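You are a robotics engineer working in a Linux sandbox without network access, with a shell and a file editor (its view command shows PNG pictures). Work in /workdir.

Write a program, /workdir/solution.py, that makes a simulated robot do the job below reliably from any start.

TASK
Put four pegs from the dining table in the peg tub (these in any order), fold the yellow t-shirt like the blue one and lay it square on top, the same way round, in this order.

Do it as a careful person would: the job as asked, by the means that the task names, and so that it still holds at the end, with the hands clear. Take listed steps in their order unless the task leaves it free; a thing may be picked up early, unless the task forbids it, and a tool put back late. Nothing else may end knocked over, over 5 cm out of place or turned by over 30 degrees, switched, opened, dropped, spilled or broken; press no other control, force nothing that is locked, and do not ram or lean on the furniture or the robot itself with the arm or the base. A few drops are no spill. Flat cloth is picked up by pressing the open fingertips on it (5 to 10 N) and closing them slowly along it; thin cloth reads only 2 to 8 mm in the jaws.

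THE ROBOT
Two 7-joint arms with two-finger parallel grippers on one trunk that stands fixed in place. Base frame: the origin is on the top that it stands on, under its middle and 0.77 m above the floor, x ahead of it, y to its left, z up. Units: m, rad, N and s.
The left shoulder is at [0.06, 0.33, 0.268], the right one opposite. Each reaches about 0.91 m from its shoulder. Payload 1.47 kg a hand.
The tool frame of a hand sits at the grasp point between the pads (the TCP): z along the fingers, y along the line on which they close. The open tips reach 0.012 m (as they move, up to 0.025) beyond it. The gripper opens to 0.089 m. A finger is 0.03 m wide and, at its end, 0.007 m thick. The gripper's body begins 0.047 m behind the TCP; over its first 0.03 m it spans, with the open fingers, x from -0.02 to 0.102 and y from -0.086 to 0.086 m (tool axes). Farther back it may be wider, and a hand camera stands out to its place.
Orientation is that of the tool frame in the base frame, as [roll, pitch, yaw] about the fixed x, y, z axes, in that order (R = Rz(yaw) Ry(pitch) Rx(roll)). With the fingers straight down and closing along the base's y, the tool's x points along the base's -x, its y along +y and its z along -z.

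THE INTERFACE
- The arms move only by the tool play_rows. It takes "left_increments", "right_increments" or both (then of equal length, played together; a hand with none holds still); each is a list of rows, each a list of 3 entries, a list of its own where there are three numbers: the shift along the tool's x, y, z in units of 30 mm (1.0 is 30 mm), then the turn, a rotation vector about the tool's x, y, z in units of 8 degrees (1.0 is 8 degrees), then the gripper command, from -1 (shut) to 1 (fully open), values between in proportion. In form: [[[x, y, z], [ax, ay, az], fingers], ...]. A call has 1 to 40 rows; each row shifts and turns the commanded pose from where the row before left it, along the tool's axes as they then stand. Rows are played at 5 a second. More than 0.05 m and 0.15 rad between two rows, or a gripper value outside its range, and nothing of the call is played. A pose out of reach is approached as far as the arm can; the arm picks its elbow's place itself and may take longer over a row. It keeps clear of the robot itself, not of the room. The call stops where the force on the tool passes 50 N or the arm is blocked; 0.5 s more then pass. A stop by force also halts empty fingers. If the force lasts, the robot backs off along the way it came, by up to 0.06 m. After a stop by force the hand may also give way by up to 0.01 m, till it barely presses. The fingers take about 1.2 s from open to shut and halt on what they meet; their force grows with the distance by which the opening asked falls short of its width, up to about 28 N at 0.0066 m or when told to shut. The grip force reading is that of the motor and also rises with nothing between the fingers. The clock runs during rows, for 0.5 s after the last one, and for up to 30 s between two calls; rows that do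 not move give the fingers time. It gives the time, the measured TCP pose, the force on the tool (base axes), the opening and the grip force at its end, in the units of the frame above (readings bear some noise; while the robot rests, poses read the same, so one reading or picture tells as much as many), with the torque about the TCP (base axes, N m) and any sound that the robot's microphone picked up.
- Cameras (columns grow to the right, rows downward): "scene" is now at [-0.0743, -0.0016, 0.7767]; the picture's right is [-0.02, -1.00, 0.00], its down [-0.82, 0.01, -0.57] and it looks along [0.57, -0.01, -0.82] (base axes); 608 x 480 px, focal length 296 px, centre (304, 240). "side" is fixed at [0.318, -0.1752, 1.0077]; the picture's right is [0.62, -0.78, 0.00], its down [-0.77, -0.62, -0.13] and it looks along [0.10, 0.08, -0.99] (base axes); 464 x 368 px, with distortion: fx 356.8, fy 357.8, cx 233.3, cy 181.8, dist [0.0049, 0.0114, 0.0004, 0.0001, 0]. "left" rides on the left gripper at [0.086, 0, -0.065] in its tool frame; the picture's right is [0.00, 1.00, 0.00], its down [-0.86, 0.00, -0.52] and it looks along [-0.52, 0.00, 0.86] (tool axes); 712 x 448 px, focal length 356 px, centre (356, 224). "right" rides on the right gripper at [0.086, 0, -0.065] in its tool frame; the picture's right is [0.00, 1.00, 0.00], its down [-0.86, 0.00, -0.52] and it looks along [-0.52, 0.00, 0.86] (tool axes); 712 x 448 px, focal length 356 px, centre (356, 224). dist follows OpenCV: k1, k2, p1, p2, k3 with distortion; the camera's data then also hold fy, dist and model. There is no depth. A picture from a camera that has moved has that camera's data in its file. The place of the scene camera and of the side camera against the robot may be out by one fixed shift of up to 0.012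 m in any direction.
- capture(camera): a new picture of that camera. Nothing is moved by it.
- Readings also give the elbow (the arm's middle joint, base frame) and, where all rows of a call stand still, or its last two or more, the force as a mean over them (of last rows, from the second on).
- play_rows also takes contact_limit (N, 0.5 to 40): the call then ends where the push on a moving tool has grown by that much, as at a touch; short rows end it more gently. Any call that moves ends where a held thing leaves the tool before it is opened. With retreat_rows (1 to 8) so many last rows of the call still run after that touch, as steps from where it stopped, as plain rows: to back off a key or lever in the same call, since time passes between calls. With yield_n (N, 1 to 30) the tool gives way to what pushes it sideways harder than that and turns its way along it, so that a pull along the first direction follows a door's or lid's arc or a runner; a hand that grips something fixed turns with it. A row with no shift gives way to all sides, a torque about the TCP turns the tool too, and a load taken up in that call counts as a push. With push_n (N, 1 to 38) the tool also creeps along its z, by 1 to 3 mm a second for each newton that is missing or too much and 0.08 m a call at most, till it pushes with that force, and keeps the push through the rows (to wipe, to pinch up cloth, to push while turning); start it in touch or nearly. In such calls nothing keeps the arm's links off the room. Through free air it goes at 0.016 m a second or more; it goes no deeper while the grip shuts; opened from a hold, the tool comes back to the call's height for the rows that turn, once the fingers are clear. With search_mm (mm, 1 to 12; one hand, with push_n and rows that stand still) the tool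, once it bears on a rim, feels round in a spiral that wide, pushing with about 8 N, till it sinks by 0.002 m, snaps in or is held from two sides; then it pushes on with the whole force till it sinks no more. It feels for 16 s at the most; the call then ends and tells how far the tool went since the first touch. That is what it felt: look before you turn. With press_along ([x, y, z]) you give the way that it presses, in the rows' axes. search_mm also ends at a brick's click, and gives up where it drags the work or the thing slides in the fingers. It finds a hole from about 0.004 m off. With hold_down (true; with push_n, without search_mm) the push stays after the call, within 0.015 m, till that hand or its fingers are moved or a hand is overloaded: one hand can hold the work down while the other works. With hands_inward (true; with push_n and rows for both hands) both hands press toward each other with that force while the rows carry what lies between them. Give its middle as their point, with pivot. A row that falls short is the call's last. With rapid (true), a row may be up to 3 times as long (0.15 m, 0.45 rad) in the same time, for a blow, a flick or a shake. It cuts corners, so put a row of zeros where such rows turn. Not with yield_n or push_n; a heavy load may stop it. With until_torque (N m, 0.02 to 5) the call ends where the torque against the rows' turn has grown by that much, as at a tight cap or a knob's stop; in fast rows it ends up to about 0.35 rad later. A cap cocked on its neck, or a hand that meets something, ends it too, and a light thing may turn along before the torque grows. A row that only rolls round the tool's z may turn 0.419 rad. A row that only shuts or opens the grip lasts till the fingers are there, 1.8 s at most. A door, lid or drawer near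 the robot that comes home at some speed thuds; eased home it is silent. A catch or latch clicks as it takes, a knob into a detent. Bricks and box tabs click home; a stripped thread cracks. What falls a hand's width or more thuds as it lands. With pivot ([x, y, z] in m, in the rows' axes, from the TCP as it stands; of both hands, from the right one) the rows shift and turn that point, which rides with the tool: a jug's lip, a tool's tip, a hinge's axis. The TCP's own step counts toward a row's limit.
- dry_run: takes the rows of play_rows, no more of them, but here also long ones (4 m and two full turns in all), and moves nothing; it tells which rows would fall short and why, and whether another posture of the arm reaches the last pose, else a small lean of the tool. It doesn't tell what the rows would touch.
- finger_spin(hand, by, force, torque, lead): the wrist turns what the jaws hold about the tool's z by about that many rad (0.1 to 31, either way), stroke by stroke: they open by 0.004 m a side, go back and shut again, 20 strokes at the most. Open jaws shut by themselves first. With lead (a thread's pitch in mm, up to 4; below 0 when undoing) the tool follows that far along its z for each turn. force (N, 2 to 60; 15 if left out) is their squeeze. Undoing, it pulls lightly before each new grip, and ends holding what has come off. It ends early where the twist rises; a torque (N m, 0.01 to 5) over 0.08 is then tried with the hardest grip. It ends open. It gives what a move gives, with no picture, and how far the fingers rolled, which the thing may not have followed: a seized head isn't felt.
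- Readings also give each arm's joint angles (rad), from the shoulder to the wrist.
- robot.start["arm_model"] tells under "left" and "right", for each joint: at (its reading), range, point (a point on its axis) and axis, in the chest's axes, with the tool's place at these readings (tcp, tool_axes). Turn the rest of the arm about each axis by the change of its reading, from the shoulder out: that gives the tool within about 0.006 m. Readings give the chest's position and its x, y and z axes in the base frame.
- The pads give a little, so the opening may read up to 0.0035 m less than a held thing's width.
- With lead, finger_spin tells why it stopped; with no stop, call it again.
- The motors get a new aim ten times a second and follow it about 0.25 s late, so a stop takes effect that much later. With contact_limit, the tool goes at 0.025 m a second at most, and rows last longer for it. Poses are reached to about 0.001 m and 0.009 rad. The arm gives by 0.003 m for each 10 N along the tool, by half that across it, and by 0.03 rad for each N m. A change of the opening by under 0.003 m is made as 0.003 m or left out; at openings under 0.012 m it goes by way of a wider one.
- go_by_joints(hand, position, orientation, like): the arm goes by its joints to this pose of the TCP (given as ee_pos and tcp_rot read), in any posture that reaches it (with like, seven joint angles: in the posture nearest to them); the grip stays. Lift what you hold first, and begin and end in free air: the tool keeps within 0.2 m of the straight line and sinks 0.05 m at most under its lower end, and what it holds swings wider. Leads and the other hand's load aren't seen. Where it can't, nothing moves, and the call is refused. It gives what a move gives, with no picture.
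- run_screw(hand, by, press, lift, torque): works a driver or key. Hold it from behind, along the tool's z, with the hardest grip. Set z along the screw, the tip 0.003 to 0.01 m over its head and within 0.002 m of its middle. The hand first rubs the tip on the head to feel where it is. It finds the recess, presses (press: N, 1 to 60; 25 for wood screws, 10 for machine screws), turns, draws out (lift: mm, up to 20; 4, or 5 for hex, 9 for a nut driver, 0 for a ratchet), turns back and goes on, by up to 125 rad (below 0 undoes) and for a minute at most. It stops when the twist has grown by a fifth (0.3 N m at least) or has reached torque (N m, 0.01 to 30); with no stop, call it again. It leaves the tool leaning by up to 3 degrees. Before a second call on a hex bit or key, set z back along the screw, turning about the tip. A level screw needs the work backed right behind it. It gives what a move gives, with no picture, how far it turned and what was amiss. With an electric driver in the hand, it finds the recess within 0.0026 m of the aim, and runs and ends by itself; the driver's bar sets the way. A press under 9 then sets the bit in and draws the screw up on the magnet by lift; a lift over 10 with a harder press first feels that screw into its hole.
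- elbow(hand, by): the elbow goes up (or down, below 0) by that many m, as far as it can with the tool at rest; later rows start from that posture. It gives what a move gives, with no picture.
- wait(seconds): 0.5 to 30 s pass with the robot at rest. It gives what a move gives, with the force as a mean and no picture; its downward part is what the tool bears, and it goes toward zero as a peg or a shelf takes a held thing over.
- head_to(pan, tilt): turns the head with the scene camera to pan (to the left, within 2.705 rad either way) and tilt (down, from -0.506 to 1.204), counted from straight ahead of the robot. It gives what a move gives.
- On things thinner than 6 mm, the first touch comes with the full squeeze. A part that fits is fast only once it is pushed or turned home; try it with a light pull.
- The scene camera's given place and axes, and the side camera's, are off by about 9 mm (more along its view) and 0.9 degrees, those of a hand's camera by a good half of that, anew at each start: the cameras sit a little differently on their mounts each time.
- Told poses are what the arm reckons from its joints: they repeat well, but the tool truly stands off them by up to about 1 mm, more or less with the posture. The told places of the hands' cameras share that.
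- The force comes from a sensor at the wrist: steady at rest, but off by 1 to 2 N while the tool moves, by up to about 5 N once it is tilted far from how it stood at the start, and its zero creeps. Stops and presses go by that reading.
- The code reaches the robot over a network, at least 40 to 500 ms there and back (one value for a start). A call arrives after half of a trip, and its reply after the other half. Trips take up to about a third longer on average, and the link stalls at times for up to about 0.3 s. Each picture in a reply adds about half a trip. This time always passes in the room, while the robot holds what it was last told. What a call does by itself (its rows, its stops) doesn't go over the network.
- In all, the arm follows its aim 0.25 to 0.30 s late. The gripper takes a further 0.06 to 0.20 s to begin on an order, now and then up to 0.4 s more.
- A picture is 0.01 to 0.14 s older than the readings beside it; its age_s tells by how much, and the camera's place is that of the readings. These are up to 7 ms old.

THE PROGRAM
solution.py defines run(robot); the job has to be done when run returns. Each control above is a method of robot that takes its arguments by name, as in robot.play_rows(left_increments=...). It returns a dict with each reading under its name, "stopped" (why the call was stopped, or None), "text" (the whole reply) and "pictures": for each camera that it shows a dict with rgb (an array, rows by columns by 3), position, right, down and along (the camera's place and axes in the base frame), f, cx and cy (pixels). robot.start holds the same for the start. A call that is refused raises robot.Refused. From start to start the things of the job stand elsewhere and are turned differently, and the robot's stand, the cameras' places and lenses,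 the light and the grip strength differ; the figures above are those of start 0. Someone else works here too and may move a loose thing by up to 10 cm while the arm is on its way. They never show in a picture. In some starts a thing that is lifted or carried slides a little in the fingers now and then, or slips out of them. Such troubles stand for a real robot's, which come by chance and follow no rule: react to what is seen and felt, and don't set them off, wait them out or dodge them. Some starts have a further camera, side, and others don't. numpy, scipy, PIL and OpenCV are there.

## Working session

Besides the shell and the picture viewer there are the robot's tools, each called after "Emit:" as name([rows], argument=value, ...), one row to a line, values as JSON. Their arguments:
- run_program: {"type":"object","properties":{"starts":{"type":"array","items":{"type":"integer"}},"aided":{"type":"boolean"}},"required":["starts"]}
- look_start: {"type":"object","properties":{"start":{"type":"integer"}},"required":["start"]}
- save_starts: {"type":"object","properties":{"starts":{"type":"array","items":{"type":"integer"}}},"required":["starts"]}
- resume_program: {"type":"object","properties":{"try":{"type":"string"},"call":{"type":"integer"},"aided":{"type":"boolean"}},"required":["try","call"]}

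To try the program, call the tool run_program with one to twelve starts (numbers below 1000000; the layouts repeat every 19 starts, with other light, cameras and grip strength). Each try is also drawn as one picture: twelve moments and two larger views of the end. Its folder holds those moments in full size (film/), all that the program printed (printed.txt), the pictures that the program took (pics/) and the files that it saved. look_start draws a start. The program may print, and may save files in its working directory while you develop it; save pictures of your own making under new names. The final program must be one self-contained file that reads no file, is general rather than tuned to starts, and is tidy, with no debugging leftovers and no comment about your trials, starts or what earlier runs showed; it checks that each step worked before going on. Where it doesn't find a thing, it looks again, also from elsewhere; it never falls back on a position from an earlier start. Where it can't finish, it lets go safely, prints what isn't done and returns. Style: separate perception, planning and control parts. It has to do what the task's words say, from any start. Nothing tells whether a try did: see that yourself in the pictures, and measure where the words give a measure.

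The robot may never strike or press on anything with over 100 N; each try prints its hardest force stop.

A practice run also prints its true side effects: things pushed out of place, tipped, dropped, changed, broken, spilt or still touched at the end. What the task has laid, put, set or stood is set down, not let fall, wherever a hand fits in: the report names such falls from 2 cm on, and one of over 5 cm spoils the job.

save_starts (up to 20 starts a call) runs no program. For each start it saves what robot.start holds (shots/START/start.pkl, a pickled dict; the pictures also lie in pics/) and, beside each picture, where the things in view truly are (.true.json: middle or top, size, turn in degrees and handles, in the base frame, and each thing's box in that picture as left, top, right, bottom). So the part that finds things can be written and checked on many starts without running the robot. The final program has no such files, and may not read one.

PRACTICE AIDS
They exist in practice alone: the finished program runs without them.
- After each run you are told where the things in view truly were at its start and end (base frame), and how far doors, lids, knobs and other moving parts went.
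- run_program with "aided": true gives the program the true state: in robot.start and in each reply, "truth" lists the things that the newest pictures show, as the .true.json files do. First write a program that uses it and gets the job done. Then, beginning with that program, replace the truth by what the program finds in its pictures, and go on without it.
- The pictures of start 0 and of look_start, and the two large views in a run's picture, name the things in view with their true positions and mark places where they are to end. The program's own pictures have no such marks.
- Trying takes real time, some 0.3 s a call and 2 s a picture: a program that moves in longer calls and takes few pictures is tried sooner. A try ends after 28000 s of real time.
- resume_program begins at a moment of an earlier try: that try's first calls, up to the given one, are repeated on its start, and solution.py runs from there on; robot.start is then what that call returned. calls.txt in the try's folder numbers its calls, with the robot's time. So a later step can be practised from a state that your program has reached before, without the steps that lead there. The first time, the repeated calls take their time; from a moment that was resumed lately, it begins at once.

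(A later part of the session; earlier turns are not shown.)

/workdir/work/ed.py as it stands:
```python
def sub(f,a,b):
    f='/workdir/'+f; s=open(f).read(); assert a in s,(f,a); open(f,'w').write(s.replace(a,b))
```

```bash
cd /workdir; ls runs | tail -15; grep -nE "TROUBLE|!!" runs/039_start1002/log.txt; cat work/e6.py | head -150
```

```text
038_start66465
038_start678967
038_start716552
039_start10
039_start1002
039_start22
039_start223
039_start26
039_start3
039_start31
039_start39
039_start44
039_start500045
039_start66465
039_start9
54:   !! stopped in row 14 (right hand): the force on the tool changed by as much as was asked; the commanded pose now lies on the row's line, as far along as the tool got
72:   !! stopped in row 13 (right hand): the force on the tool changed by as much as was asked; the commanded pose now lies on the row's line, as far along as the tool got
90:   !! stopped in row 12 (right hand): the force on the tool changed by as much as was asked; the commanded pose now lies on the row's line, as far along as the tool got
108:   !! stopped in row 11 (right hand): the force on the tool changed by as much as was asked; the commanded pose now lies on the row's line, as far along as the tool got
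140:   !! stops so far: 1, the hardest at 50 N
141:   !! stopped in row 6 (left hand): the force on the tool passed its limit at 50 N (the readings are from after the stop); the commanded pose is now the measured one
142:  TROUBLE in lay_over stopped in row 6 (left hand): the force on the tool passed its limit at 50 N (the readings are from after the stop); the commanded pose is now the measured one
144:   !! stops so far: 1, the hardest at 50 N
146:   !! stops so far: 1, the hardest at 50 N
148:   !! stops so far: 1, the hardest at 50 N
150:   !! stops so far: 1, the hardest at 50 N
152:   !! stops so far: 1, the hardest at 50 N
154:   !! stops so far: 1, the hardest at 50 N
156:   !! stops so far: 1, the hardest at 50 N
163:   !! stops so far: 1, the hardest at 50 N
165:   !! stops so far: 1, the hardest at 50 N
167:   !! stops so far: 1, the hardest at 50 N
169:   !! stops so far: 1, the hardest at 50 N
171:   !! stops so far: 1, the hardest at 50 N
175:   !! stops so far: 1, the hardest at 50 N
177:   !! stops so far: 1, the hardest at 50 N
179:   !! stops so far: 1, the hardest at 50 N
181:   !! stops so far: 1, the hardest at 50 N
183:   !! stops so far: 1, the hardest at 50 N
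185:   !! stops so far: 1, the hardest at 50 N
187:   !! stops so far: 1, the hardest at 50 N
189:   !! stops so far: 1, the hardest at 50 N
191:   !! stops so far: 1, the hardest at 50 N
193:   !! stops so far: 1, the hardest at 50 N
196:   !! stops so far: 1, the hardest at 50 N
203:   !! stops so far: 1, the hardest at 50 N
210:   !! stops so far: 1, the hardest at 50 N
212:   !! stops so far: 1, the hardest at 50 N
214:   !! stops so far: 1, the hardest at 50 N
216:   !! stops so far: 1, the hardest at 50 N
218:   !! stops so far: 1, the hardest at 50 N
220:   !! stops so far: 1, the hardest at 50 N
222:   !! stops so far: 1, the hardest at 50 N
224:   !! stops so far: 1, the hardest at 50 N
226:   !! stops so far: 1, the hardest at 50 N
233:   !! stops so far: 1, the hardest at 50 N
235:   !! stops so far: 1, the hardest at 50 N
237:   !! stops so far: 1, the hardest at 50 N
239:   !! stops so far: 1, the hardest at 50 N
241:   !! stops so far: 1, the hardest at 50 N
243:   !! stops so far: 1, the hardest at 50 N
245:   !! stops so far: 1, the hardest at 50 N
247:   !! stops so far: 1, the hardest at 50 N
249:   !! stops so far: 1, the hardest at 50 N
256:   !! stops so far: 1, the hardest at 50 N
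258:   !! stops so far: 1, the hardest at 50 N
260:   !! stops so far: 1, the hardest at 50 N
262:   !! stops so far: 1, the hardest at 50 N
264:   !! stops so far: 1, the hardest at 50 N
268:   !! stops so far: 1, the hardest at 50 N
270:   !! stops so far: 1, the hardest at 50 N
272:   !! stops so far: 1, the hardest at 50 N
274:   !! stops so far: 1, the hardest at 50 N
276:   !! stops so far: 1, the hardest at 50 N
278:   !! stops so far: 1, the hardest at 50 N
280:   !! stops so far: 1, the hardest at 50 N
282:   !! stops so far: 1, the hardest at 50 N
284:   !! stops so far: 1, the hardest at 50 N
286:   !! stops so far: 1, the hardest at 50 N
293:   !! stops so far: 1, the hardest at 50 N
299:   !! stops so far: 1, the hardest at 50 N
301:   !! stops so far: 1, the hardest at 50 N
303:   !! stops so far: 1, the hardest at 50 N
305:   !! stops so far: 1, the hardest at 50 N
307:   !! stops so far: 1, the hardest at 50 N
313:   !! stops so far: 1, the hardest at 50 N
315:   !! stops so far: 1, the hardest at 50 N
317:   !! stops so far: 1, the hardest at 50 N
319:   !! stops so far: 1, the hardest at 50 N
324:   !! stops so far: 1, the hardest at 50 N
326:   !! stops so far: 1, the hardest at 50 N
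328:   !! stops so far: 1, the hardest at 50 N
330:   !! stops so far: 1, the hardest at 50 N
332:   !! stops so far: 1, the hardest at 50 N
334:   !! stops so far: 1, the hardest at 50 N
336:   !! stops so far: 1, the hardest at 50 N
344:   !! stops so far: 1, the hardest at 50 N
350:   !! stops so far: 1, the hardest at 50 N
352:   !! stops so far: 1, the hardest at 50 N
354:   !! stops so far: 1, the hardest at 50 N
356:   !! stops so far: 1, the hardest at 50 N
358:   !! stops so far: 1, the hardest at 50 N
360:   !! stops so far: 1, the hardest at 50 N
371:   !! stops so far: 1, the hardest at 50 N
375:   !! stops so far: 1, the hardest at 50 N
377:   !! stops so far: 1, the hardest at 50 N
379:   !! stops so far: 1, the hardest at 50 N
381:   !! stops so far: 1, the hardest at 50 N
383:   !! stops so far: 1, the hardest at 50 N
387:   !! stops so far: 1, the hardest at 50 N
389:   !! stops so far: 1, the hardest at 50 N
391:   !! stops so far: 1, the hardest at 50 N
393:   !! stops so far: 1, the hardest at 50 N
395:   !! stops so far: 1, the hardest at 50 N
397:   !! stops so far: 1, the hardest at 50 N
399:   !! stops so far: 1, the hardest at 50 N
401:   !! stops so far: 1, the hardest at 50 N
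403:   !! stops so far: 1, the hardest at 50 N
405:   !! stops so far: 1, the hardest at 50 N
407:   !! stops so far: 1, the hardest at 50 N
409:   !! stops so far: 1, the hardest at 50 N
411:   !! stops so far: 1, the hardest at 50 N
413:   !! stops so far: 1, the hardest at 50 N
415:   !! stops so far: 1, the hardest at 50 N
417:   !! stops so far: 1, the hardest at 50 N
419:   !! stops so far: 1, the hardest at 50 N
421:   !! stops so far: 1, the hardest at 50 N
423:   !! stops so far: 1, the hardest at 50 N
425:   !! stops so far: 1, the hardest at 50 N
427:   !! stops so far: 1, the hardest at 50 N
429:   !! stops so far: 1, the hardest at 50 N
431:   !! stops so far: 1, the hardest at 50 N
433:   !! stops so far: 1, the hardest at 50 N
435:   !! stops so far: 1, the hardest at 50 N
437:   !! stops so far: 1, the hardest at 50 N
439:   !! stops so far: 1, the hardest at 50 N
441:   !! stops so far: 1, the hardest at 50 N
443:   !! stops so far: 1, the hardest at 50 N
445:   !! stops so far: 1, the hardest at 50 N
447:   !! stops so far: 1, the hardest at 50 N
449:   !! stops so far: 1, the hardest at 50 N
455:   !! stops so far: 1, the hardest at 50 N
import sys; sys.path.insert(0,'/workdir/work')
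from ed import sub
sub('src/c_see.py','''def edge_in_place(view, inside, outside):''','''def hem_swing(strip, before, after):
    """The angle by which the strip turned about its shoulders between two views of one camera; 0 if that is not seen."""
    middles = []
    for view in (before, after):
        outline = find_outline(view, "yellow", FOLDED_EDGE_Z)
        if outline is None:
            return 0.0
        along, across = strip.local(outline.points(FOLDED_EDGE_Z)).T
        across = across[np.abs(along - along.min() - 0.06) < 0.04]
        if abs(np.ptp(across) - strip.width) > 0.04:
            return 0.0
        left = across > across.mean()
        middles.append((np.median(across[left]) + np.median(across[~left])) / 2)
    return float(np.clip((middles[0] - middles[1]) / (strip.length - 0.1), -5 * DEG, 5 * DEG))


def edge_in_place(view, inside, outside):''')
sub('src/d_plan.py','''def half_fold(strip):
    """Draws the strip far enough from the robot, then lays its shoulders over on to its hem."""
    body, lay = strip.body, Lay(0.045)
    draw = max(LEAST_HEM_X - body.point(-body.length / 2, 0)[0], 0.0)
    for side in (1, -1):
        hand = hand_for(side * body.across)
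        lay.pinches[hand], held = shoulder_pinch(strip, side, SHOULDER_BITE)
        along, across = body.local(held.tip)
        end = replace(held.leaned(-12 * DEG * body.along),
                      tip=body.point(draw - along + 0.001, across + side * SHOULDER_SPREAD, 0.022))
        drawn = held.shifted(draw * body.along)
        lay.carry[hand] = ([held.toward(drawn, share) for share in shares(int(np.ceil(draw / 0.015)))]
                           + arc(drawn, end, 0.75, 20))
''','''def half_fold(strip, swing=0.0):
    """Lays the strip's shoulders over on to its hem.

    The path's first pose draws the strip far enough from the robot; `swing` is how much that has turned it.
    """
    body, lay = strip.body, Lay(0.045)
    draw = max(LEAST_HEM_X - body.point(-body.length / 2, 0)[0], 0.0)
    lever = body.length / 2 - SHOULDER_BITE
    lying = Box(body.point(draw + lever, 0) - lever * heading(body.angle + swing), body.angle + swing)
    for side in (1, -1):
        hand = hand_for(side * body.across)
        lay.pinches[hand], held = shoulder_pinch(strip, side, SHOULDER_BITE)
        drawn = held.shifted(draw * body.along)
        along, across = lying.local(drawn.tip)
        end = replace(held.leaned(-12 * DEG * body.along),
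                      tip=lying.point(0.001 - along, across + side * SHOULDER_SPREAD, 0.022))
        lay.carry[hand] = [drawn] + arc(drawn, end, 0.75, 20)
''')
sub('src/f_job.py','''    def lay_over(self, lay):
        self.arms.hover({hand: pinch.pose for hand, pinch in lay.pinches.items()})
        for hand, pinch in lay.pinches.items():
            if not edge_in_place(self.picture(hand), pinch.hold, pinch.edge + 0.025 * pinch.outward):
                raise Trouble("the yellow t-shirt is no longer where it was")
        self.arms.pinch(lay.pinches)
        self.arms.carry(lay.carry, lay.step)
        self.arms.follow(lay.release)
        self.arms.rise(HANDS)
''','''    def hover_over_edges(self, pinches):
        self.arms.hover({hand: pinch.pose for hand, pinch in pinches.items()})
        for hand, pinch in pinches.items():
            if not edge_in_place(self.picture(hand), pinch.hold, pinch.edge + 0.025 * pinch.outward):
                raise Trouble("the yellow t-shirt is no longer where it was")

    def lay_down(self, lay):
        self.arms.carry(lay.carry, lay.step)
        self.arms.follow(lay.release)
        self.arms.rise(HANDS)

    def lay_over(self, lay):
        self.hover_over_edges(lay.pinches)
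        self.arms.pinch(lay.pinches)
        self.lay_down(lay)
''')
sub('src/f_job.py','''        self.lay_over(half_fold(self.shirt))
''','''        lay = half_fold(self.shirt)
        self.hover_over_edges(lay.pinches)
        before = self.picture("scene")
        self.arms.pinch(lay.pinches)
        self.arms.carry({hand: path[:1] for hand, path in lay.carry.items()}, 0.015)
        self.lay_down(half_fold(self.shirt, hem_swing(strip, before, self.picture("scene"))))
''')
sub('work/z_dev.py',"'find_pegs', 'loose_pegs', 'slide_for_room')","'find_pegs', 'loose_pegs', 'slide_for_room', 'hem_swing')")
sub('work/z_dev.py',"'slide_for_room', 'edge_in_place'):","'slide_for_room', 'edge_in_place', 'hem_swing'):")
sub('work/z_dev.py',"                        s.yellow = t\n","                        s.yellow = t\n                        if kw['camera']=='scene': log('    scenetruth', t['own_corners'][:2])\n")
```

```bash
cd /workdir; wc -l src/*.py solution.py work/final_038.py; cat work/build.py; cat work/hem.py; cat work/sum.sh
```

```text
   106 src/a_head.py
   148 src/b_see.py
   230 src/c_see.py
   350 src/d_plan.py
   165 src/e_control.py
   320 src/f_job.py
  1423 solution.py
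  1288 work/final_038.py
  4030 total
"""build.py [final] [from=stage run=dir] [to=stage] [skip=a,b] [var=file] [extra=file]"""
import sys,glob,base64,pickle
o=dict(a.split('=',1) if '=' in a else (a,1) for a in sys.argv[1:])
src=''.join(open(f).read() for f in sorted(glob.glob('/workdir/src/*.py')))
if 'final' not in o:
    state=''
    if 'run' in o: state=base64.b64encode(open(glob.glob(f"/workdir/runs/{o['run']}*/state_{o.get('state',o['from'])}.pkl")[0],'rb').read()).decode()
    keys={};var={}
    if 'var' in o:
        var=eval(open(o['var']).read())
        for s in var:
            st=pickle.load(open(f'/workdir/shots/{s}/start.pkl','rb')); keys[s]=list(st['left_ee_pos'])+list(st['right_ee_pos'])
    if 'extra' in o: src+='\n'+open(o['extra']).read()
    src+=f"\n_STATE={state!r}\n_FROM={o.get('from')!r}\n_TO={o.get('to')!r}\n_SKIP={o.get('skip','').split(',')!r}\n_KEYS={keys!r}\n_VARIANTS={var!r}\n"+open('/workdir/work/z_dev.py').read()
open('/workdir/solution.py','w').write(src); compile(src,'solution.py','exec'); print(len(src.split('\n')),'lines')
import dis,builtins,types
G={}; exec(src,G)
def walk(c):
    for i in dis.get_instructions(c):
        if i.opname=='LOAD_GLOBAL' and i.argval not in G and not hasattr(builtins,i.argval): print('UNDEFINED',i.argval,'in',c.co_name)
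    for k in c.co_consts:
        if isinstance(k,types.CodeType): walk(k)
walk(compile(src,'solution.py','exec'))
import re
if 'final' in o:
    for n in set(re.findall(r'^\s*def (\w+)|^([A-Z_]+) =',src,re.M)):
        n=n[0] or n[1]
        if len(re.findall(r'\b'+n+r'\b',src))<2 and n not in('run','__init__'): print('UNUSED',n)
    print('long lines',[i+1 for i,l in enumerate(src.split('\n')) if len(l)>120])
import sys,glob,re,ast,numpy as np
R=[]
for d in sorted(sum([glob.glob(f'/workdir/runs/{r}_*') for r in sys.argv[1].split(',')],[]),key=lambda d:(d.split('/')[-1][:3],int(d.split('start')[-1]))):
    try: L=open(d+'/log.txt').read().split('\n')
    except Exception: continue
    seen=[]
    for i,l in enumerate(L):
        m=re.search(r'find_folded ShirtBox\(([-.\d]+),([-.\d]+) a([-.\d]+) L([.\d]+) W([.\d]+)',l)
        if m and 'truth' in L[i+2]: seen.append((list(map(float,m.groups())),ast.literal_eval(L[i+2].split('truth ')[1]),i))
    if len(seen)<2 or seen[1][0][3]>0.3 or any('INJECTED' in l for l in L[:seen[1][2]] if 'slip' in l): continue
    (x,y,a,Ln,W),t0,_=seen[0]; t1=seen[1][1]; a=np.radians(a); ac=np.array([-np.sin(a),np.cos(a)]); al=np.array([np.cos(a),np.sin(a)])
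    f=lambda p:1000*((np.array(p)[...,:2]-[x,y])@ac); g=lambda p:1000*((np.array(p)[...,:2]-[x,y])@al)
    h0,h1=f(t0['own_corners'][:2]).mean(),f(t1['own_corners'][:2]).mean(); n0,n1=f(t0['neck']),f(t1['neck'])
    draw=g(t1['own_corners'][:2]).mean()-g(t0['own_corners'][:2]).mean()
    R.append((h1-h0,n1-n0,n1-n0-(h1-h0),draw,n0))
    v=[l for l in L if 'variant' in l]
    print(d.split('/')[-1].ljust(14),f'y {y:+.3f} a {np.degrees(a):+.1f} draw {draw:3.0f} hem moved {h1-h0:+3.0f} neck was {n0:+3.0f} moved {n1-n0:+3.0f} rel {n1-n0-h1+h0:+3.0f}',v[0][-50:] if v and 'slip' not in v[0] else '')
R=np.array(R); print(R.mean(0).round(1),R.std(0).round(1))
for d in $(ls -d /workdir/runs/$1* | sort -V); do echo "## $d"; grep -E "${2:-TROUBLE|FAILED|REFUSED|Error|= find_folded|for_room 0.0[1-9]|out of reach|left the tool|edge_in|variant|END}" $d/log.txt | cut -c1-${3:-170} | uniq; done
```

```bash
cd /workdir; sed -n 110,200p runs/039_start1002/log.txt | grep -v "stops so far" | cut -c1-260; ls runs/039_start1002 runs/039_start1002/pics | head -80; cat runs/039_start1002/printed.txt | head
```

```text
#82 rise<place_peg<stow_pegs t=159 w=156 r[ 0.218 -0.222  0.164] F[-0.  0. -0.] g0.0289/0.3 J3,7=0.2,0.6
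#83 travel<look_from<sweep t=161 w=158 r[ 0.216 -0.224  0.152] F[-0.  0.  0.] g0.0888/0.1 J3,7=0.2,0.6
#84 travel<look_from<sweep t=162 w=159 r[ 0.44 -0.22  0.36] F[0. 0. 1.] g0.0888/0.0 J3,7=0.0,0.5
#85 capture right picture<look_from<sweep
  = find_tub Box(0.2191,-0.2088 a-11.2 L0.1300 W0.1100 H0.055)
  = find_pegs []
#86 travel<look_from<sweep t=165 w=162 r[ 0.364 -0.2    0.355] F[0. 0. 0.] g0.0888/0.0 J3,7=-0.0,0.4
#87 capture right picture<look_from<sweep
  = find_tub Box(0.2185,-0.2085 a-11.7 L0.1300 W0.1100 H0.055)
  = find_pegs []
  = loose_pegs []
=== STAGE fold_shirt after call 87
=== STEP fold_side after call 87
#88 travel<park<look_from t=168 w=166 r[ 0.32  -0.52   0.292] F[ 0.  1. -0.] g0.0888/0.0 J3,7=-0.1,-0.6
#89 travel<look_from<look_down_on t=170 w=168 l[0.387 0.07  0.35 ] F[ 0. -1.  0.] g0.0888/0.2 J3,7=0.2,1.0
#90 capture left picture<look_from<look_down_on
  = track_shirt ShirtBox(0.4484,0.0319 a0.0 L0.4486 W0.3303 H0.000)
    profile [165 165 165 166 224 258 257 173] [124   0 165 165 225 259 259 175] out 0.094
    truth {'centre': [0.457, 0.03, 0.002], 'top_z': 0.008, 'own_corners': [[0.226, -0.136, 0.002], [0.225, 0.197, 0.002], [0.572, 0.283, 0.003], [0.572, -0.222, 0.003]], 'lies_open': 1.0, 'neck': [0.66, 0.03, 0.002]}
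  = slide_for_room 0.0000
#91 travel<park<hover t=174 w=172 l[0.32  0.52  0.292] F[ 0. -0. -0.] g0.0888/0.0 J3,7=-0.1,-0.6
#92 travel<hover<hover_over_edges t=175 w=173 l[0.32  0.52  0.304] F[ 0. -0. -0.] g0.0363/0.1 J3,7=-0.1,-0.6
#93 travel<hover<hover_over_edges t=177 w=175 l[0.569 0.272 0.164] F[ 0. -0. -0.] g0.0363/0.0 J3,7=-0.0,0.1
#94 travel<hover<hover_over_edges t=179 w=176 r[ 0.32  -0.52   0.305] F[0. 0. 0.] g0.0281/0.1 J3,7=-0.1,-0.6
#95 travel<hover<hover_over_edges t=182 w=179 r[0.245 0.189 0.165] F[-0.  0.  0.] g0.0281/0.1 J3,7=0.0,1.3
#96 capture left picture<hover_over_edges<lay_over
#97 capture right picture<hover_over_edges<lay_over
#98 press<pinch<lay_over t=185 w=184 l[0.569 0.274 0.035] F[ 1. -0.  0.] g0.0363/0.0 J3,7=0.0,0.0 r[0.246 0.188 0.034] F[0. 1. 1.] g0.0281/0.0 J3,7=0.0,1.3
#99 press<pinch<lay_over t=187 w=199 l[0.569 0.274 0.026] F[-2.  0.  7.] g0.0366/0.5 J3,7=0.0,0.0 r[0.247 0.188 0.026] F[-0. -0.  6.] g0.0285/0.5 J3,7=0.0,1.3
#100 pinch<lay_over<fold_side t=189 w=220 l[0.57  0.257 0.027] F[ 0. -1.  4.] g0.0037/19.2 J3,7=0.0,0.1 r[0.247 0.176 0.027] F[-0.  0.  2.] g0.003/10.1 J3,7=0.0,1.3
   !! stopped in row 6 (left hand): the force on the tool passed its limit at 50 N (the readings are from after the stop); the commanded pose is now the measured one
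  TROUBLE in lay_over stopped in row 6 (left hand): the force on the tool passed its limit at 50 N (the readings are from after the stop); the commanded pose is now the measured one
#101 lower<let_go<until_done t=190 w=231 l[0.57  0.257 0.027] F[ 0. -1.  4.] g0.0033/28.0 J3,7=0.0,0.1 r[0.247 0.176 0.027] F[0. 0. 2.] g0.003/9.9 J3,7=0.0,1.3
#102 let_go<until_done<fold_shirt t=192 w=248 l[0.57  0.258 0.027] F[0. 1. 3.] g0.0252/0.0 J3,7=0.0,0.1 r[0.247 0.176 0.027] F[0. 1. 1.] g0.0248/0.0 J3,7=0.0,1.3
#103 rise<let_go<until_done t=194 w=262 l[0.57  0.257 0.164] F[ 0. -0. -0.] g0.0252/0.1 J3,7=0.0,0.1 r[0.247 0.175 0.164] F[0. 0. 0.] g0.0248/0.1 J3,7=0.1,1.2
#104 travel<park<look_from t=196 w=264 r[0.247 0.175 0.151] F[0. 1. 0.] g0.0884/0.1 J3,7=0.1,1.2
#105 travel<park<look_from t=200 w=269 r[ 0.32  -0.52   0.292] F[0. 1. 0.] g0.0884/0.0 J3,7=-0.1,-0.6
#106 travel<look_from<look_down_on t=202 w=271 l[0.57  0.257 0.151] F[ 0. -0. -0.] g0.0884/0.2 J3,7=0.0,0.1
#107 travel<look_from<look_down_on t=204 w=274 l[0.388 0.072 0.35 ] F[ 0. -0.  0.] g0.0884/0.1 J3,7=0.2,1.0
#108 capture left picture<look_from<look_down_on
  = track_shirt ShirtBox(0.4463,0.0336 a-0.0 L0.4486 W0.3303 H0.000)
    profile [154 161 163 165 220 242 241 171] [123   0 166 166 225 259 259 174] out 0.094
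    truth {'centre': [0.455, 0.032, 0.002], 'top_z': 0.019, 'own_corners': [[0.223, -0.133, 0.002], [0.236, 0.184, 0.01], [0.569, 0.273, 0.008], [0.57, -0.22, 0.002]], 'lies_open': 1.0, 'neck': [0.657, 0.032, 0.002]}
  = slide_for_room 0.0000
#109 travel<park<hover t=207 w=281 l[0.319 0.52  0.292] F[ 0. -0. -0.] g0.0884/0.0 J3,7=-0.1,-0.6
#110 travel<hover<hover_over_edges t=208 w=284 l[0.32  0.52  0.304] F[ 0. -0. -0.] g0.0359/0.0 J3,7=-0.1,-0.6
#111 travel<hover<hover_over_edges t=210 w=286 l[0.562 0.259 0.163] F[ 0. -1. -0.] g0.0359/0.1 J3,7=0.0,0.1
#112 travel<hover<hover_over_edges t=212 w=288 r[ 0.321 -0.52   0.305] F[0. 0. 0.] g0.0281/0.0 J3,7=-0.1,-0.6
#113 travel<hover<hover_over_edges t=216 w=293 r[0.244 0.18  0.165] F[0. 1. 0.] g0.0281/0.1 J3,7=0.0,1.2
#114 capture left picture<hover_over_edges<lay_over
#115 capture right picture<hover_over_edges<lay_over
#116 press<pinch<lay_over t=218 w=299 l[0.562 0.26  0.034] F[ 1. -0. -0.] g0.0359/0.1 J3,7=0.0,0.1 r[0.244 0.18  0.036] F[0. 0. 1.] g0.0281/0.0 J3,7=0.0,1.3
#117 press<pinch<lay_over t=221 w=314 l[0.563 0.259 0.026] F[-1.  0.  6.] g0.0359/1.2 J3,7=0.0,0.1 r[0.244 0.179 0.026] F[-0. -0.  6.] g0.0285/0.7 J3,7=0.0,1.3
#118 pinch<lay_over<fold_side t=223 w=330 l[0.564 0.242 0.027] F[0. 2. 6.] g0.0041/8.7 J3,7=0.0,0.1 r[0.244 0.166 0.027] F[0. 2. 5.] g0.003/7.8 J3,7=0.0,1.3
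#119 carry<lay_down<lay_over t=227 w=361 l[0.559 0.028 0.036] F[0. 0. 0.] g0.0041/8.9 J3,7=0.0,0.7 r[0.244 0.07  0.035] F[0. 1. 1.] g0.003/7.7 J3,7=0.8,-0.7
#120 lay_down<lay_over<fold_side t=229 w=380 l[ 0.562 -0.011  0.047] F[ 0. -0.  0.] g0.0141/0.1 J3,7=0.1,0.7 r[0.243 0.029 0.043] F[0. 1. 1.] g0.0141/0.1 J3,7=0.9,-0.7
#121 rise<lay_down<lay_over t=232 w=388 l[ 0.562 -0.011  0.165] F[ 0. -0.  0.] g0.0141/0.0 J3,7=0.1,0.7 r[0.244 0.03  0.162] F[0. 0. 1.] g0.0141/0.1 J3,7=0.8,0.1
#122 travel<park<look_from t=233 w=391 r[0.244 0.036 0.15 ] F[0. 1. 1.] g0.0884/0.1 J3,7=0.9,0.1
#123 travel<park<look_from t=236 w=394 r[ 0.32  -0.52   0.292] F[0. 1. 1.] g0.0884/0.0 J3,7=-0.1,-0.6
#124 travel<look_from<look_down_on t=237 w=395 l[ 0.562 -0.01   0.152] F[ 0. -0. -0.] g0.0888/0.5 J3,7=0.1,0.7
#125 travel<look_from<look_down_on t=240 w=398 l[0.385 0.074 0.35 ] F[ 1.  0. -0.] g0.0888/0.0 J3,7=0.2,1.0
#126 capture left picture<look_from<look_down_on
#127 travel<look_from<look_down_on t=242 w=402 l[ 0.384 -0.045  0.351] F[ 0. -0.  0.] g0.0888/0.1 J3,7=0.4,1.2
#128 capture left picture<look_from<look_down_on
  = track_shirt ShirtBox(0.4458,0.0334 a0.1 L0.4486 W0.3303 H0.000)
    profile [95 99 99 99 99 98 98 96] [165 165 166 166 224 258 258 174] out 0.093
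    truth {'centre': [0.455, 0.004, 0.004], 'top_z': 0.018, 'own_corners': [[0.223, -0.132, 0.002], [0.235, 0.07, 0.012], [0.559, -0.014, 0.014], [0.57, -0.22, 0.003]], 'lies_open': 0.8, 'neck': [0.657, 0.033, 0.002]}
runs/039_start1002:
calls.txt
film
film.png
log.txt
pics
printed.txt
solution.py
state_end.pkl
state_fold_across.pkl
state_fold_shirt.pkl
state_fold_side-1.pkl
state_fold_side1.pkl
state_lay_on_pile.pkl
state_put_pegs_away.pkl
state_stack_shirt.pkl
state_stow_pegs.pkl
state_survey.pkl
state_turn_round.pkl

runs/039_start1002/pics:
000_left.json
000_left.png
000_right.json
000_right.png
000_scene.json
000_scene.png
000_side.json
000_side.png
004_scene.json
004_scene.png
006_left.json
006_left.png
009_left.json
009_left.png
011_left.json
011_left.png
015_right.json
015_right.png
018_right.json
018_right.png
020_right.json
020_right.png
024_left.json
024_left.png
028_right.json
028_right.png
030_right.json
030_right.png
032_right.json
032_right.png
038_right.json
038_right.png
046_right.json
046_right.png
056_right.json
056_right.png
064_right.json
064_right.png
074_right.json
074_right.png
082_right.json
082_right.png
092_right.json
092_right.png
099_right.json
099_right.png
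107_right.json
107_right.png
110_right.json
110_right.png
113_left.json
113_left.png
120_left.json
120_left.png
121_right.json
121_right.png
134_left.json
134_left.png
141_left.json
```

```bash
cd /workdir; cat src/a_head.py src/d_plan.py
```

```text
"""Puts four pegs in their tub, folds the yellow t-shirt and lays it on the blue one.

Parts: geometry, perception (pictures to places and sizes), planning (places to hand
paths), control (paths to robot calls) and the job, which checks every step.
Lengths are in metres and angles in radians, in the base frame; the table is at z = 0.
"""
from dataclasses import dataclass, field, replace
from itertools import chain

import cv2
import numpy as np
from scipy.ndimage import gaussian_filter1d
from scipy.optimize import least_squares
from scipy.spatial import cKDTree
from scipy.spatial.transform import Rotation

HANDS = ("left", "right")
SIDE = {"left": 1, "right": -1}
DEG = np.pi / 180
X, Y, Z = np.eye(3)

PEG_COUNT = 4
PEG_SIZE = (0.072, 0.020, 0.016)
TUB_SIZE = (0.130, 0.110, 0.055)
TUB_FLOOR = 0.004
TUB_CORNER = 0.014
FOLDED_THICKNESS = 0.021
FLAT_EDGE_Z = 0.002
FOLDED_EDGE_Z = 0.005
PILE_EDGE_Z = 0.03

FULL_GAP = 0.0887
FINGER_WIDTH = 0.030
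CAMERA_ON_TOOL = np.array([0.086, 0.0, -0.065])
CAMERA_PITCH = 31 * DEG
SHOULDER = {hand: np.array([0.06, 0.33 * SIDE[hand], 0.268]) for hand in HANDS}
WRIST_LENGTH = 0.28
WRIST_REACH = (0.23, 0.708)


class Trouble(Exception):
    """A step cannot be finished."""


# ---------------------------------------------------------------- geometry

def heading(angle):
    return np.array([np.cos(angle), np.sin(angle), 0.0])


def bearing(vector):
    return float(np.arctan2(vector[1], vector[0]))


def wrap(angle, period=2 * np.pi):
    return (angle + period / 2) % period - period / 2


def at_height(point, z):
    return np.array([point[0], point[1], z], float)


def distance(a, b):
    """Distance as seen from above."""
    return float(np.hypot(a[0] - b[0], a[1] - b[1]))


@dataclass
class Box:
    """An upright box. Its length lies along `angle`; for garments that is toward the collar."""
    centre: np.ndarray
    angle: float
    length: float = 0.0
    width: float = 0.0
    height: float = 0.0

    @property
    def along(self):
        return heading(self.angle)

    @property
    def across(self):
        return heading(self.angle + np.pi / 2)

    def point(self, along, across, z=0.0):
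        return at_height(self.centre, z) + along * self.along + across * self.across

    def local(self, points):
        offset = np.asarray(points)[..., :2] - self.centre[:2]
        return np.stack([offset @ self.along[:2], offset @ self.across[:2]], -1)

    def clearance(self, points):
        """Distance of points from the footprint, negative inside it."""
        over = np.abs(self.local(points)) - [self.length / 2, self.width / 2]
        return np.linalg.norm(np.maximum(over, 0), axis=-1) + np.minimum(over.max(-1), 0)

    def rim(self, z=0.0, radius=0.0):
        """Points round the footprint, its corners rounded by `radius`."""
        turn = np.arange(20) // 5 * np.pi / 2 + np.arange(20) % 5 * np.pi / 8
        corner = np.repeat([[1, 1], [-1, 1], [-1, -1], [1, -1]], 5, axis=0)
        flat = (corner * [self.length / 2 - radius, self.width / 2 - radius]
                + radius * np.c_[np.cos(turn), np.sin(turn)])
        return np.array([self.point(a, b, z) for a, b in flat])


MAST = Box(np.zeros(2), 0.0, 0.11, 0.11, 0.8)


# ---------------------------------------------------------------- planning

TRAVEL_Z = 0.14
PEG_CARRY_Z = 0.09
PEG_GRASP_Z = 0.004
PEG_GAP = 0.040
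FINGER_CLEAR = 0.004
SHOULDER_BITE = 0.036
LEAST_HEM_X = 0.27
FOLD_LOOP = 0.028  # cloth that goes into the round of the cross fold
STICKING_OUT = 0.018
HAND_SPACING = 0.27
SHOULDER_SPREAD = 0.004  # each hand goes outward by this much to keep the shoulders taut
SPIN_LAG = 3 * DEG
HEM_BITE = 0.03
LAY_SLACK = 0.009  # the hands go past their places by this much to draw the laid shirt straight


def finger_reach(gap):
    """How far the fingertips stand beyond the TCP at this opening."""
    return 0.055 * np.sqrt(1 - ((gap - 0.0178) / 0.11) ** 2) - 0.030


def upright(camera, lean=0 * X):
    """Fingers down, the hand's camera toward the bearing `camera`, its top leaning by the vector `lean`."""
    return Rotation.from_rotvec(np.cross(Z, lean)) * Rotation.from_euler("xz", [np.pi, camera])


@dataclass
class Pose:
    """The point between the fingertips, the hand's turn and the opening asked for."""
    tip: np.ndarray
    rotation: Rotation
    gap: float = FULL_GAP

    @property
    def tcp(self):
        return self.tip - finger_reach(self.gap) * self.rotation.apply(Z)

    def shifted(self, by, **changes):
        return replace(self, tip=self.tip + by, **changes)

    def at(self, z, **changes):
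        return replace(self, tip=at_height(self.tip, z), **changes)

    def leaned(self, lean):
        """With the hand's top leaning further by the vector `lean`, about the fingertips."""
        return replace(self, rotation=Rotation.from_rotvec(np.cross(Z, lean)) * self.rotation)

    def toward(self, goal, share):
        turn = (goal.rotation * self.rotation.inv()).as_rotvec()
        return Pose(self.tip + share * (goal.tip - self.tip), Rotation.from_rotvec(share * turn) * self.rotation,
                    self.gap + share * (goal.gap - self.gap))

    def hull(self):
        """Points on the outside of the fingers and of the gripper's body."""
        fingers = [(x, side * (self.gap / 2 + thickness), -up)
                   for up, thickness in ((0, 0.007), (0.025, 0.013), (0.05, 0.02))
                   for x in (-FINGER_WIDTH / 2, 0, FINGER_WIDTH / 2) for side in (1, -1)]
        body = [(x, y, -0.047 - finger_reach(self.gap))
                for x in (-0.02, 0.04, 0.102) for y in (-0.08, -0.04, 0, 0.04, 0.08)]
        return self.tip + self.rotation.apply(fingers + body)

    def room(self, obstacles):
        """The least distance from the hand to any of the boxes."""
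        points = self.hull()
        return min(np.maximum(box.clearance(points), points[:, 2] - box.height).min() for box in obstacles)


def shares(count):
    return np.arange(1, count + 1) / count


def viewpoint(camera, facing=0.0, pitch=CAMERA_PITCH):
    """The pose that puts a hand's camera at a place; by default it looks straight down."""
    rotation = upright(facing, -pitch * heading(facing))
    return Pose(np.asarray(camera) + rotation.apply(finger_reach(FULL_GAP) * Z - CAMERA_ON_TOOL), rotation)


def calibration_views(centre):
    centre = at_height(centre, 0)
    return [viewpoint(centre + 0.36 * Z - 0.13 * Y, -90 * DEG, 10 * DEG), viewpoint(centre + 0.46 * Z),
            viewpoint(centre + 0.36 * Z + 0.13 * Y, 90 * DEG, 10 * DEG)]


def search_views(hand):
    """Views over the far and the near part of one half of the table."""
    return [viewpoint((0.48, 0.22 * SIDE[hand], 0.46)), viewpoint((0.45, 0.20 * SIDE[hand], 0.42), pitch=0.0)]


def parking(hand):
    return Pose(np.array([0.32, 0.52 * SIDE[hand], 0.28]), upright(0.0))


def hand_for(point):
    return "left" if point[1] > 0 else "right"


def hand_for_peg(peg, tub):
    """The hand on the peg's side of the table; near the middle, that on the tub's side."""
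    return hand_for(0.75 * peg.centre[:2] + 0.25 * tub.centre[:2])


def other(hand):
    return HANDS[hand == "left"]


def wrist(hand, pose):
    """The wrist's place as seen from the shoulder."""
    return pose.tip - WRIST_LENGTH * pose.rotation.apply(Z) - SHOULDER[hand]


def within_reach(hand, pose):
    """The pose, leaned about its fingertips as far as the arm's reach needs."""
    for _ in range(3):
        span = np.linalg.norm(wrist(hand, pose))
        pose = pose.leaned(heading(bearing(wrist(hand, pose))) * (np.clip(span, *WRIST_REACH) - span) / WRIST_LENGTH)
    return pose


def wrist_turn(hand, pose):
    """The bearing of the wrist from the shoulder, and the hand's turn against it."""
    azimuth = bearing(wrist(hand, pose))
    return azimuth, wrap(bearing(pose.rotation.apply(X)) - azimuth)


def posture(hand, pose):
    """Joint angles near which the arm reaches the pose with its elbow up."""
    azimuth, turn = wrist_turn(hand, pose)
    return [-SIDE[hand] * azimuth, -0.3, 0.0, 2.1, 0.0, 1.2, SIDE[hand] * turn]


def reaching(hand, tip, axis, gap):
    """The two poses that close square to `axis` and reach down to `tip`, the less twisted first."""
    poses = [within_reach(hand, Pose(tip, upright(axis + turn), gap)) for turn in (0, np.pi)]
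    poses = [pose.shifted((tip[2] - pose.hull()[:, 2].min()) * Z) for pose in poses]
    return sorted(poses, key=lambda pose: abs(wrist_turn(hand, pose)[1]))


def peg_grasps(hand, peg, obstacles):
    """Grasps across the peg, the best first."""
    options = [(pose, abs(offset) / 4 + (PEG_GAP - gap) / 4 + 0.004 * abs(wrist_turn(hand, pose)[1]))
               for offset in (0, 0.014, -0.014) for gap in (PEG_GAP, PEG_GAP - 0.01)
               for pose in reaching(hand, peg.point(offset, 0, PEG_GRASP_Z), peg.angle, gap)]
    options.sort(key=lambda option: option[1] - 2 * min(option[0].room(obstacles), 0.008))
    return [pose for pose, _ in options if abs(wrist_turn(hand, pose)[1]) < 150 * DEG]


def peg_place(hand, tub, number, overhang):
    """Pegs go in pairs side by side, each pair across the one below; `overhang` is the peg's offset in the jaws."""
    layer, slot = divmod(number, 2)
    axis = tub.angle + (layer + 1) * np.pi / 2
    spot = at_height(tub.centre, TUB_FLOOR + PEG_GRASP_Z) + (slot - 0.5) * 0.034 * heading(axis + np.pi / 2)
    pose = reaching(hand, spot, axis, 0.0)[0]
    return pose.shifted(-overhang * at_height(pose.rotation.apply(X), 0))


def turning_path(hand, start, goal):
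    """Waypoints from start to goal that turn the wrist the way round that its joint allows."""
    (azimuth, turn), (goal_azimuth, goal_turn) = wrist_turn(hand, start), wrist_turn(hand, goal)
    halfway = (azimuth + turn + goal_azimuth + goal_turn) / 2
    return [min(reaching(hand, (start.tip + goal.tip) / 2, halfway, start.gap),
                key=lambda pose: abs(wrap(bearing(pose.rotation.apply(X)) - halfway))), goal]


@dataclass
class Pinch:
    """A pinch at a cloth's edge: one finger rests on the cloth, the other sweeps the edge up to it."""
    edge: np.ndarray
    outward: np.ndarray
    bite: float
    camera: float
    lean: np.ndarray

    @property
    def hold(self):
        return self.edge - self.bite * self.outward

    @property
    def pose(self):
        gap = self.bite + FINGER_CLEAR
        return Pose(self.hold + gap / 2 * self.outward, upright(self.camera, self.lean), gap)


def arc(start, end, rise, count):
    """Poses over a half ellipse, `rise` times as high as a half circle."""
    radius = distance(start.tip, end.tip) / 2
    return [replace(start.toward(end, share),
                    tip=at_height(start.toward(end, (1 - np.cos(np.pi * share)) / 2).tip,
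                                  start.toward(end, share).tip[2] + rise * radius * np.sin(np.pi * share)))
            for share in shares(count)]


def release_stroke(end, stroke, gap, rotation):
    """Opens a little and strokes on, so that the pinched edge is laid flat."""
    opened = end.shifted(0.001 * Z, gap=gap)
    last = opened.shifted(stroke, rotation=rotation)
    return [opened, opened] + [opened.toward(last, share) for share in shares(6)]


@dataclass
class Lay:
    """A move of cloth. By hand: where to pinch, the path while holding and the path that lets go."""
    step: float
    pinches: dict = field(default_factory=dict)
    carry: dict = field(default_factory=dict)
    release: dict = field(default_factory=dict)


def side_fold(shirt, side, line):
    """Folds sleeve and hem corner of one side inward, as far as they lie beyond `line` from the shirt's middle.

    Where the two pinches would crowd the hands, only the hem's is made.
    """
    body, outward = shirt.body, side * shirt.body.across
    lay = Lay(0.045)
    for hand, at_hem, bite, margin, slack, tilt in ((hand_for(outward), False, 0.032, -0.003, 0.032, 5 * DEG),
                                                    (hand_for(-outward), True, 0.024, 0.001, 0.008, 30 * DEG)):
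        along, across = shirt.outermost(side, at_hem)
        along = 0.022 - body.length / 2 if along < 0.06 - body.length / 2 else along + 0.008
        reach = max(shirt.reach(1, side, along), side * across)
        if reach < line + STICKING_OUT:
            continue
        pinch = Pinch(body.point(along, side * (reach + margin), 0.004), outward, bite, body.angle, 3 * DEG * outward)
        if any(distance(pinch.edge, earlier.edge) < HAND_SPACING for earlier in lay.pinches.values()):
            lay = Lay(lay.step)
        lay.pinches[hand] = pinch
        span = max(2 * (reach + margin - bite - line) - slack, 0.5 * (reach - line))
        end = Pose(at_height(pinch.hold - span * outward, 0.016), upright(body.angle, -tilt * outward), 0.0)
        lay.carry[hand] = arc(Pose(at_height(pinch.hold, 0.002), upright(body.angle), 0.0), end, 0.85, 14)
        lay.release[hand] = release_stroke(end, 0.005 * Z - 0.04 * outward, 0.014, end.rotation)
    return lay


def slide_for_room(lay, obstacles):
    """How far the shirt must be slid inward for the hands to have room at their pinches."""
    def room(shift):
        return min(pinch.pose.shifted(-shift * pinch.outward).room(obstacles) for pinch in lay.pinches.values())

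    if room(0.0) > 0.003:
        return 0.0
    return max(np.arange(0.01, 0.09, 0.005), key=lambda shift: min(room(shift), 0.012) - 0.01 * shift)


def slide_presses(body, across):
    """Where two open hands press the shirt to slide it sideways."""
    far = hand_for(body.centre)
    return {hand: Pose(body.point(along * body.length, across, 0.012), upright(body.angle))
            for hand, along in ((far, 0.24), (other(far), -0.3))}


def shoulder_pinch(shirt, side, bite, base=0.0):
    """A pinch from the collar end beside the collar, and the hand's pose once it is shut and upright.

    On the table the outer finger dips to the lowest layer; on the pile (at height `base`) it stays level.
    """
    body, splay = shirt.body, side * 6 * DEG * shirt.body.across
    across, camera = side * min(body.width / 2 - 0.012, 0.075), body.angle + side * np.pi / 2
    pinch = Pinch(body.point(shirt.reach(0, 1, across), across, base + 0.010), body.along, bite, camera,
                  splay + (2 if base else 6) * DEG * body.along)
    return pinch, Pose(at_height(pinch.hold, base + 0.006), upright(camera, splay), 0.0)


def half_fold(strip, swing=0.0):
    """Lays the strip's shoulders over on to its hem.

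    The path's first pose draws the strip far enough from the robot; `swing` is how much that has turned it.
    """
    body, lay = strip.body, Lay(0.045)
    draw = max(LEAST_HEM_X - body.point(-body.length / 2, 0)[0], 0.0)
    lever = body.length / 2 - SHOULDER_BITE
    lying = Box(body.point(draw + lever, 0) - lever * heading(body.angle + swing), body.angle + swing)
    for side in (1, -1):
        hand = hand_for(side * body.across)
        lay.pinches[hand], held = shoulder_pinch(strip, side, SHOULDER_BITE)
        drawn = held.shifted(draw * body.along)
        along, across = lying.local(drawn.tip)
        end = replace(held.leaned(-12 * DEG * body.along),
                      tip=lying.point(0.001 - along, across + side * SHOULDER_SPREAD, 0.022))
        lay.carry[hand] = [drawn] + arc(drawn, end, 0.75, 20)
        lay.release[hand] = release_stroke(end, -0.05 * body.along, 0.02, held.rotation)
    return lay


def free_spot(near, radius, obstacles):
    """The place nearest to `near` round which a circle of this radius is free, or most nearly so."""
    spots = at_height(near, 0) + np.array([(x, y, 0) for x in np.arange(-0.06, 0.061, 0.01)
                                           for y in np.arange(-0.12, 0.121, 0.01)])
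    room = np.min([box.clearance(spots) for box in obstacles], axis=0)
    return spots[np.argmax(np.minimum(room, radius) - 0.1 * np.linalg.norm(spots - at_height(near, 0), axis=1))]


def peg_rest(hand, obstacles):
    """The pose over a free spot in front of the mast, where both hands can reach a peg."""
    spot = free_spot(MAST.point(0.14, 0.0), 0.06, obstacles)
    return peg_grasps(hand, Box(spot, 0.0, *PEG_SIZE), obstacles)[0].at(PEG_CARRY_Z, gap=0.0)


def spin(start, goal):
    """Where an open hand presses a folded shirt, and the path on which it slides and turns it to the goal.

    The cloth lags in a turn, so the hand turns a little too far and comes back.
    """
    turn = wrap(goal.angle - start.angle)
    too_far = turn + np.sign(turn) * SPIN_LAG
    turns = [0.0, *(too_far * shares(int(abs(too_far) / (7 * DEG)) + 1)), turn]
    return (Pose(at_height(start.centre, 0.014), upright(-turn / 2)),
            [Pose(at_height(goal.centre, 0.014), upright(angle - turn / 2)) for angle in turns])


def misplacement(box, goal):
    """How far the box's edges are from where they would be if it lay square on the goal."""
    corners = replace(goal, length=box.length, width=box.width).rim()
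    return float(np.abs(goal.local(box.rim()) - goal.local(corners)).max())


def carried(pose, start, goal):
    """Where a pose ends that rides along with a box from start to goal."""
    return Pose(goal.point(*start.local(pose.tip), pose.tip[2]),
                Rotation.from_rotvec(wrap(goal.angle - start.angle) * Z) * pose.rotation, pose.gap)


def hang_and_lay(packet, base, spread_length, pile):
    """Lifts the folded shirt by shoulders and hem together and lays it on the pile, the fold first."""
    body, lay = packet.body, Lay(0.018)
    hem_short = 2 * body.length + FOLD_LOOP - spread_length
    bite = float(np.clip(hem_short + HEM_BITE, 0.042, 0.066))
    hang = body.length - bite
    for side in (1, -1):
        hand = hand_for(side * body.across)
        lay.pinches[hand], held = shoulder_pinch(packet, side, bite, base)
        held = held.leaned(6 * DEG * body.along)
        end = carried(held, body, pile).shifted(LAY_SLACK * pile.along).at(pile.height + FOLDED_THICKNESS + 0.002)
        behind = end.shifted(-(hang + 0.004) * pile.along).leaned(14 * DEG * pile.along)
        lay.carry[hand] = [held.shifted(0.05 * Z - 0.01 * body.along),
                           held.shifted(-0.6 * hang * body.along).at(pile.height + hang + 0.03),
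                           behind.at(pile.height + hang + 0.03), behind.at(pile.height + hang - 0.02),
                           end.shifted(0.026 * Z - 0.04 * pile.along), end]
        opened = end.shifted((bite / 2 + 0.003) * pile.along, gap=bite + 0.016)
        lay.release[hand] = [end.shifted(0.005 * pile.along, gap=0.02), end.toward(opened, 0.7), opened, opened]
    return lay


def pats(pile):
    """Where a hand pats the shirt on the pile flat: along the cross fold and on the shoulders."""
    fold, shoulders = 0.022 - pile.length / 2, pile.length / 2 - 0.035
    return [Pose(pile.point(along, across, pile.height + 0.02), upright(pile.angle), 0.04)
            for along, across in ((fold, 0.0), (fold, 0.05), (fold, -0.05), (shoulders, -0.055), (shoulders, 0.055))]
```

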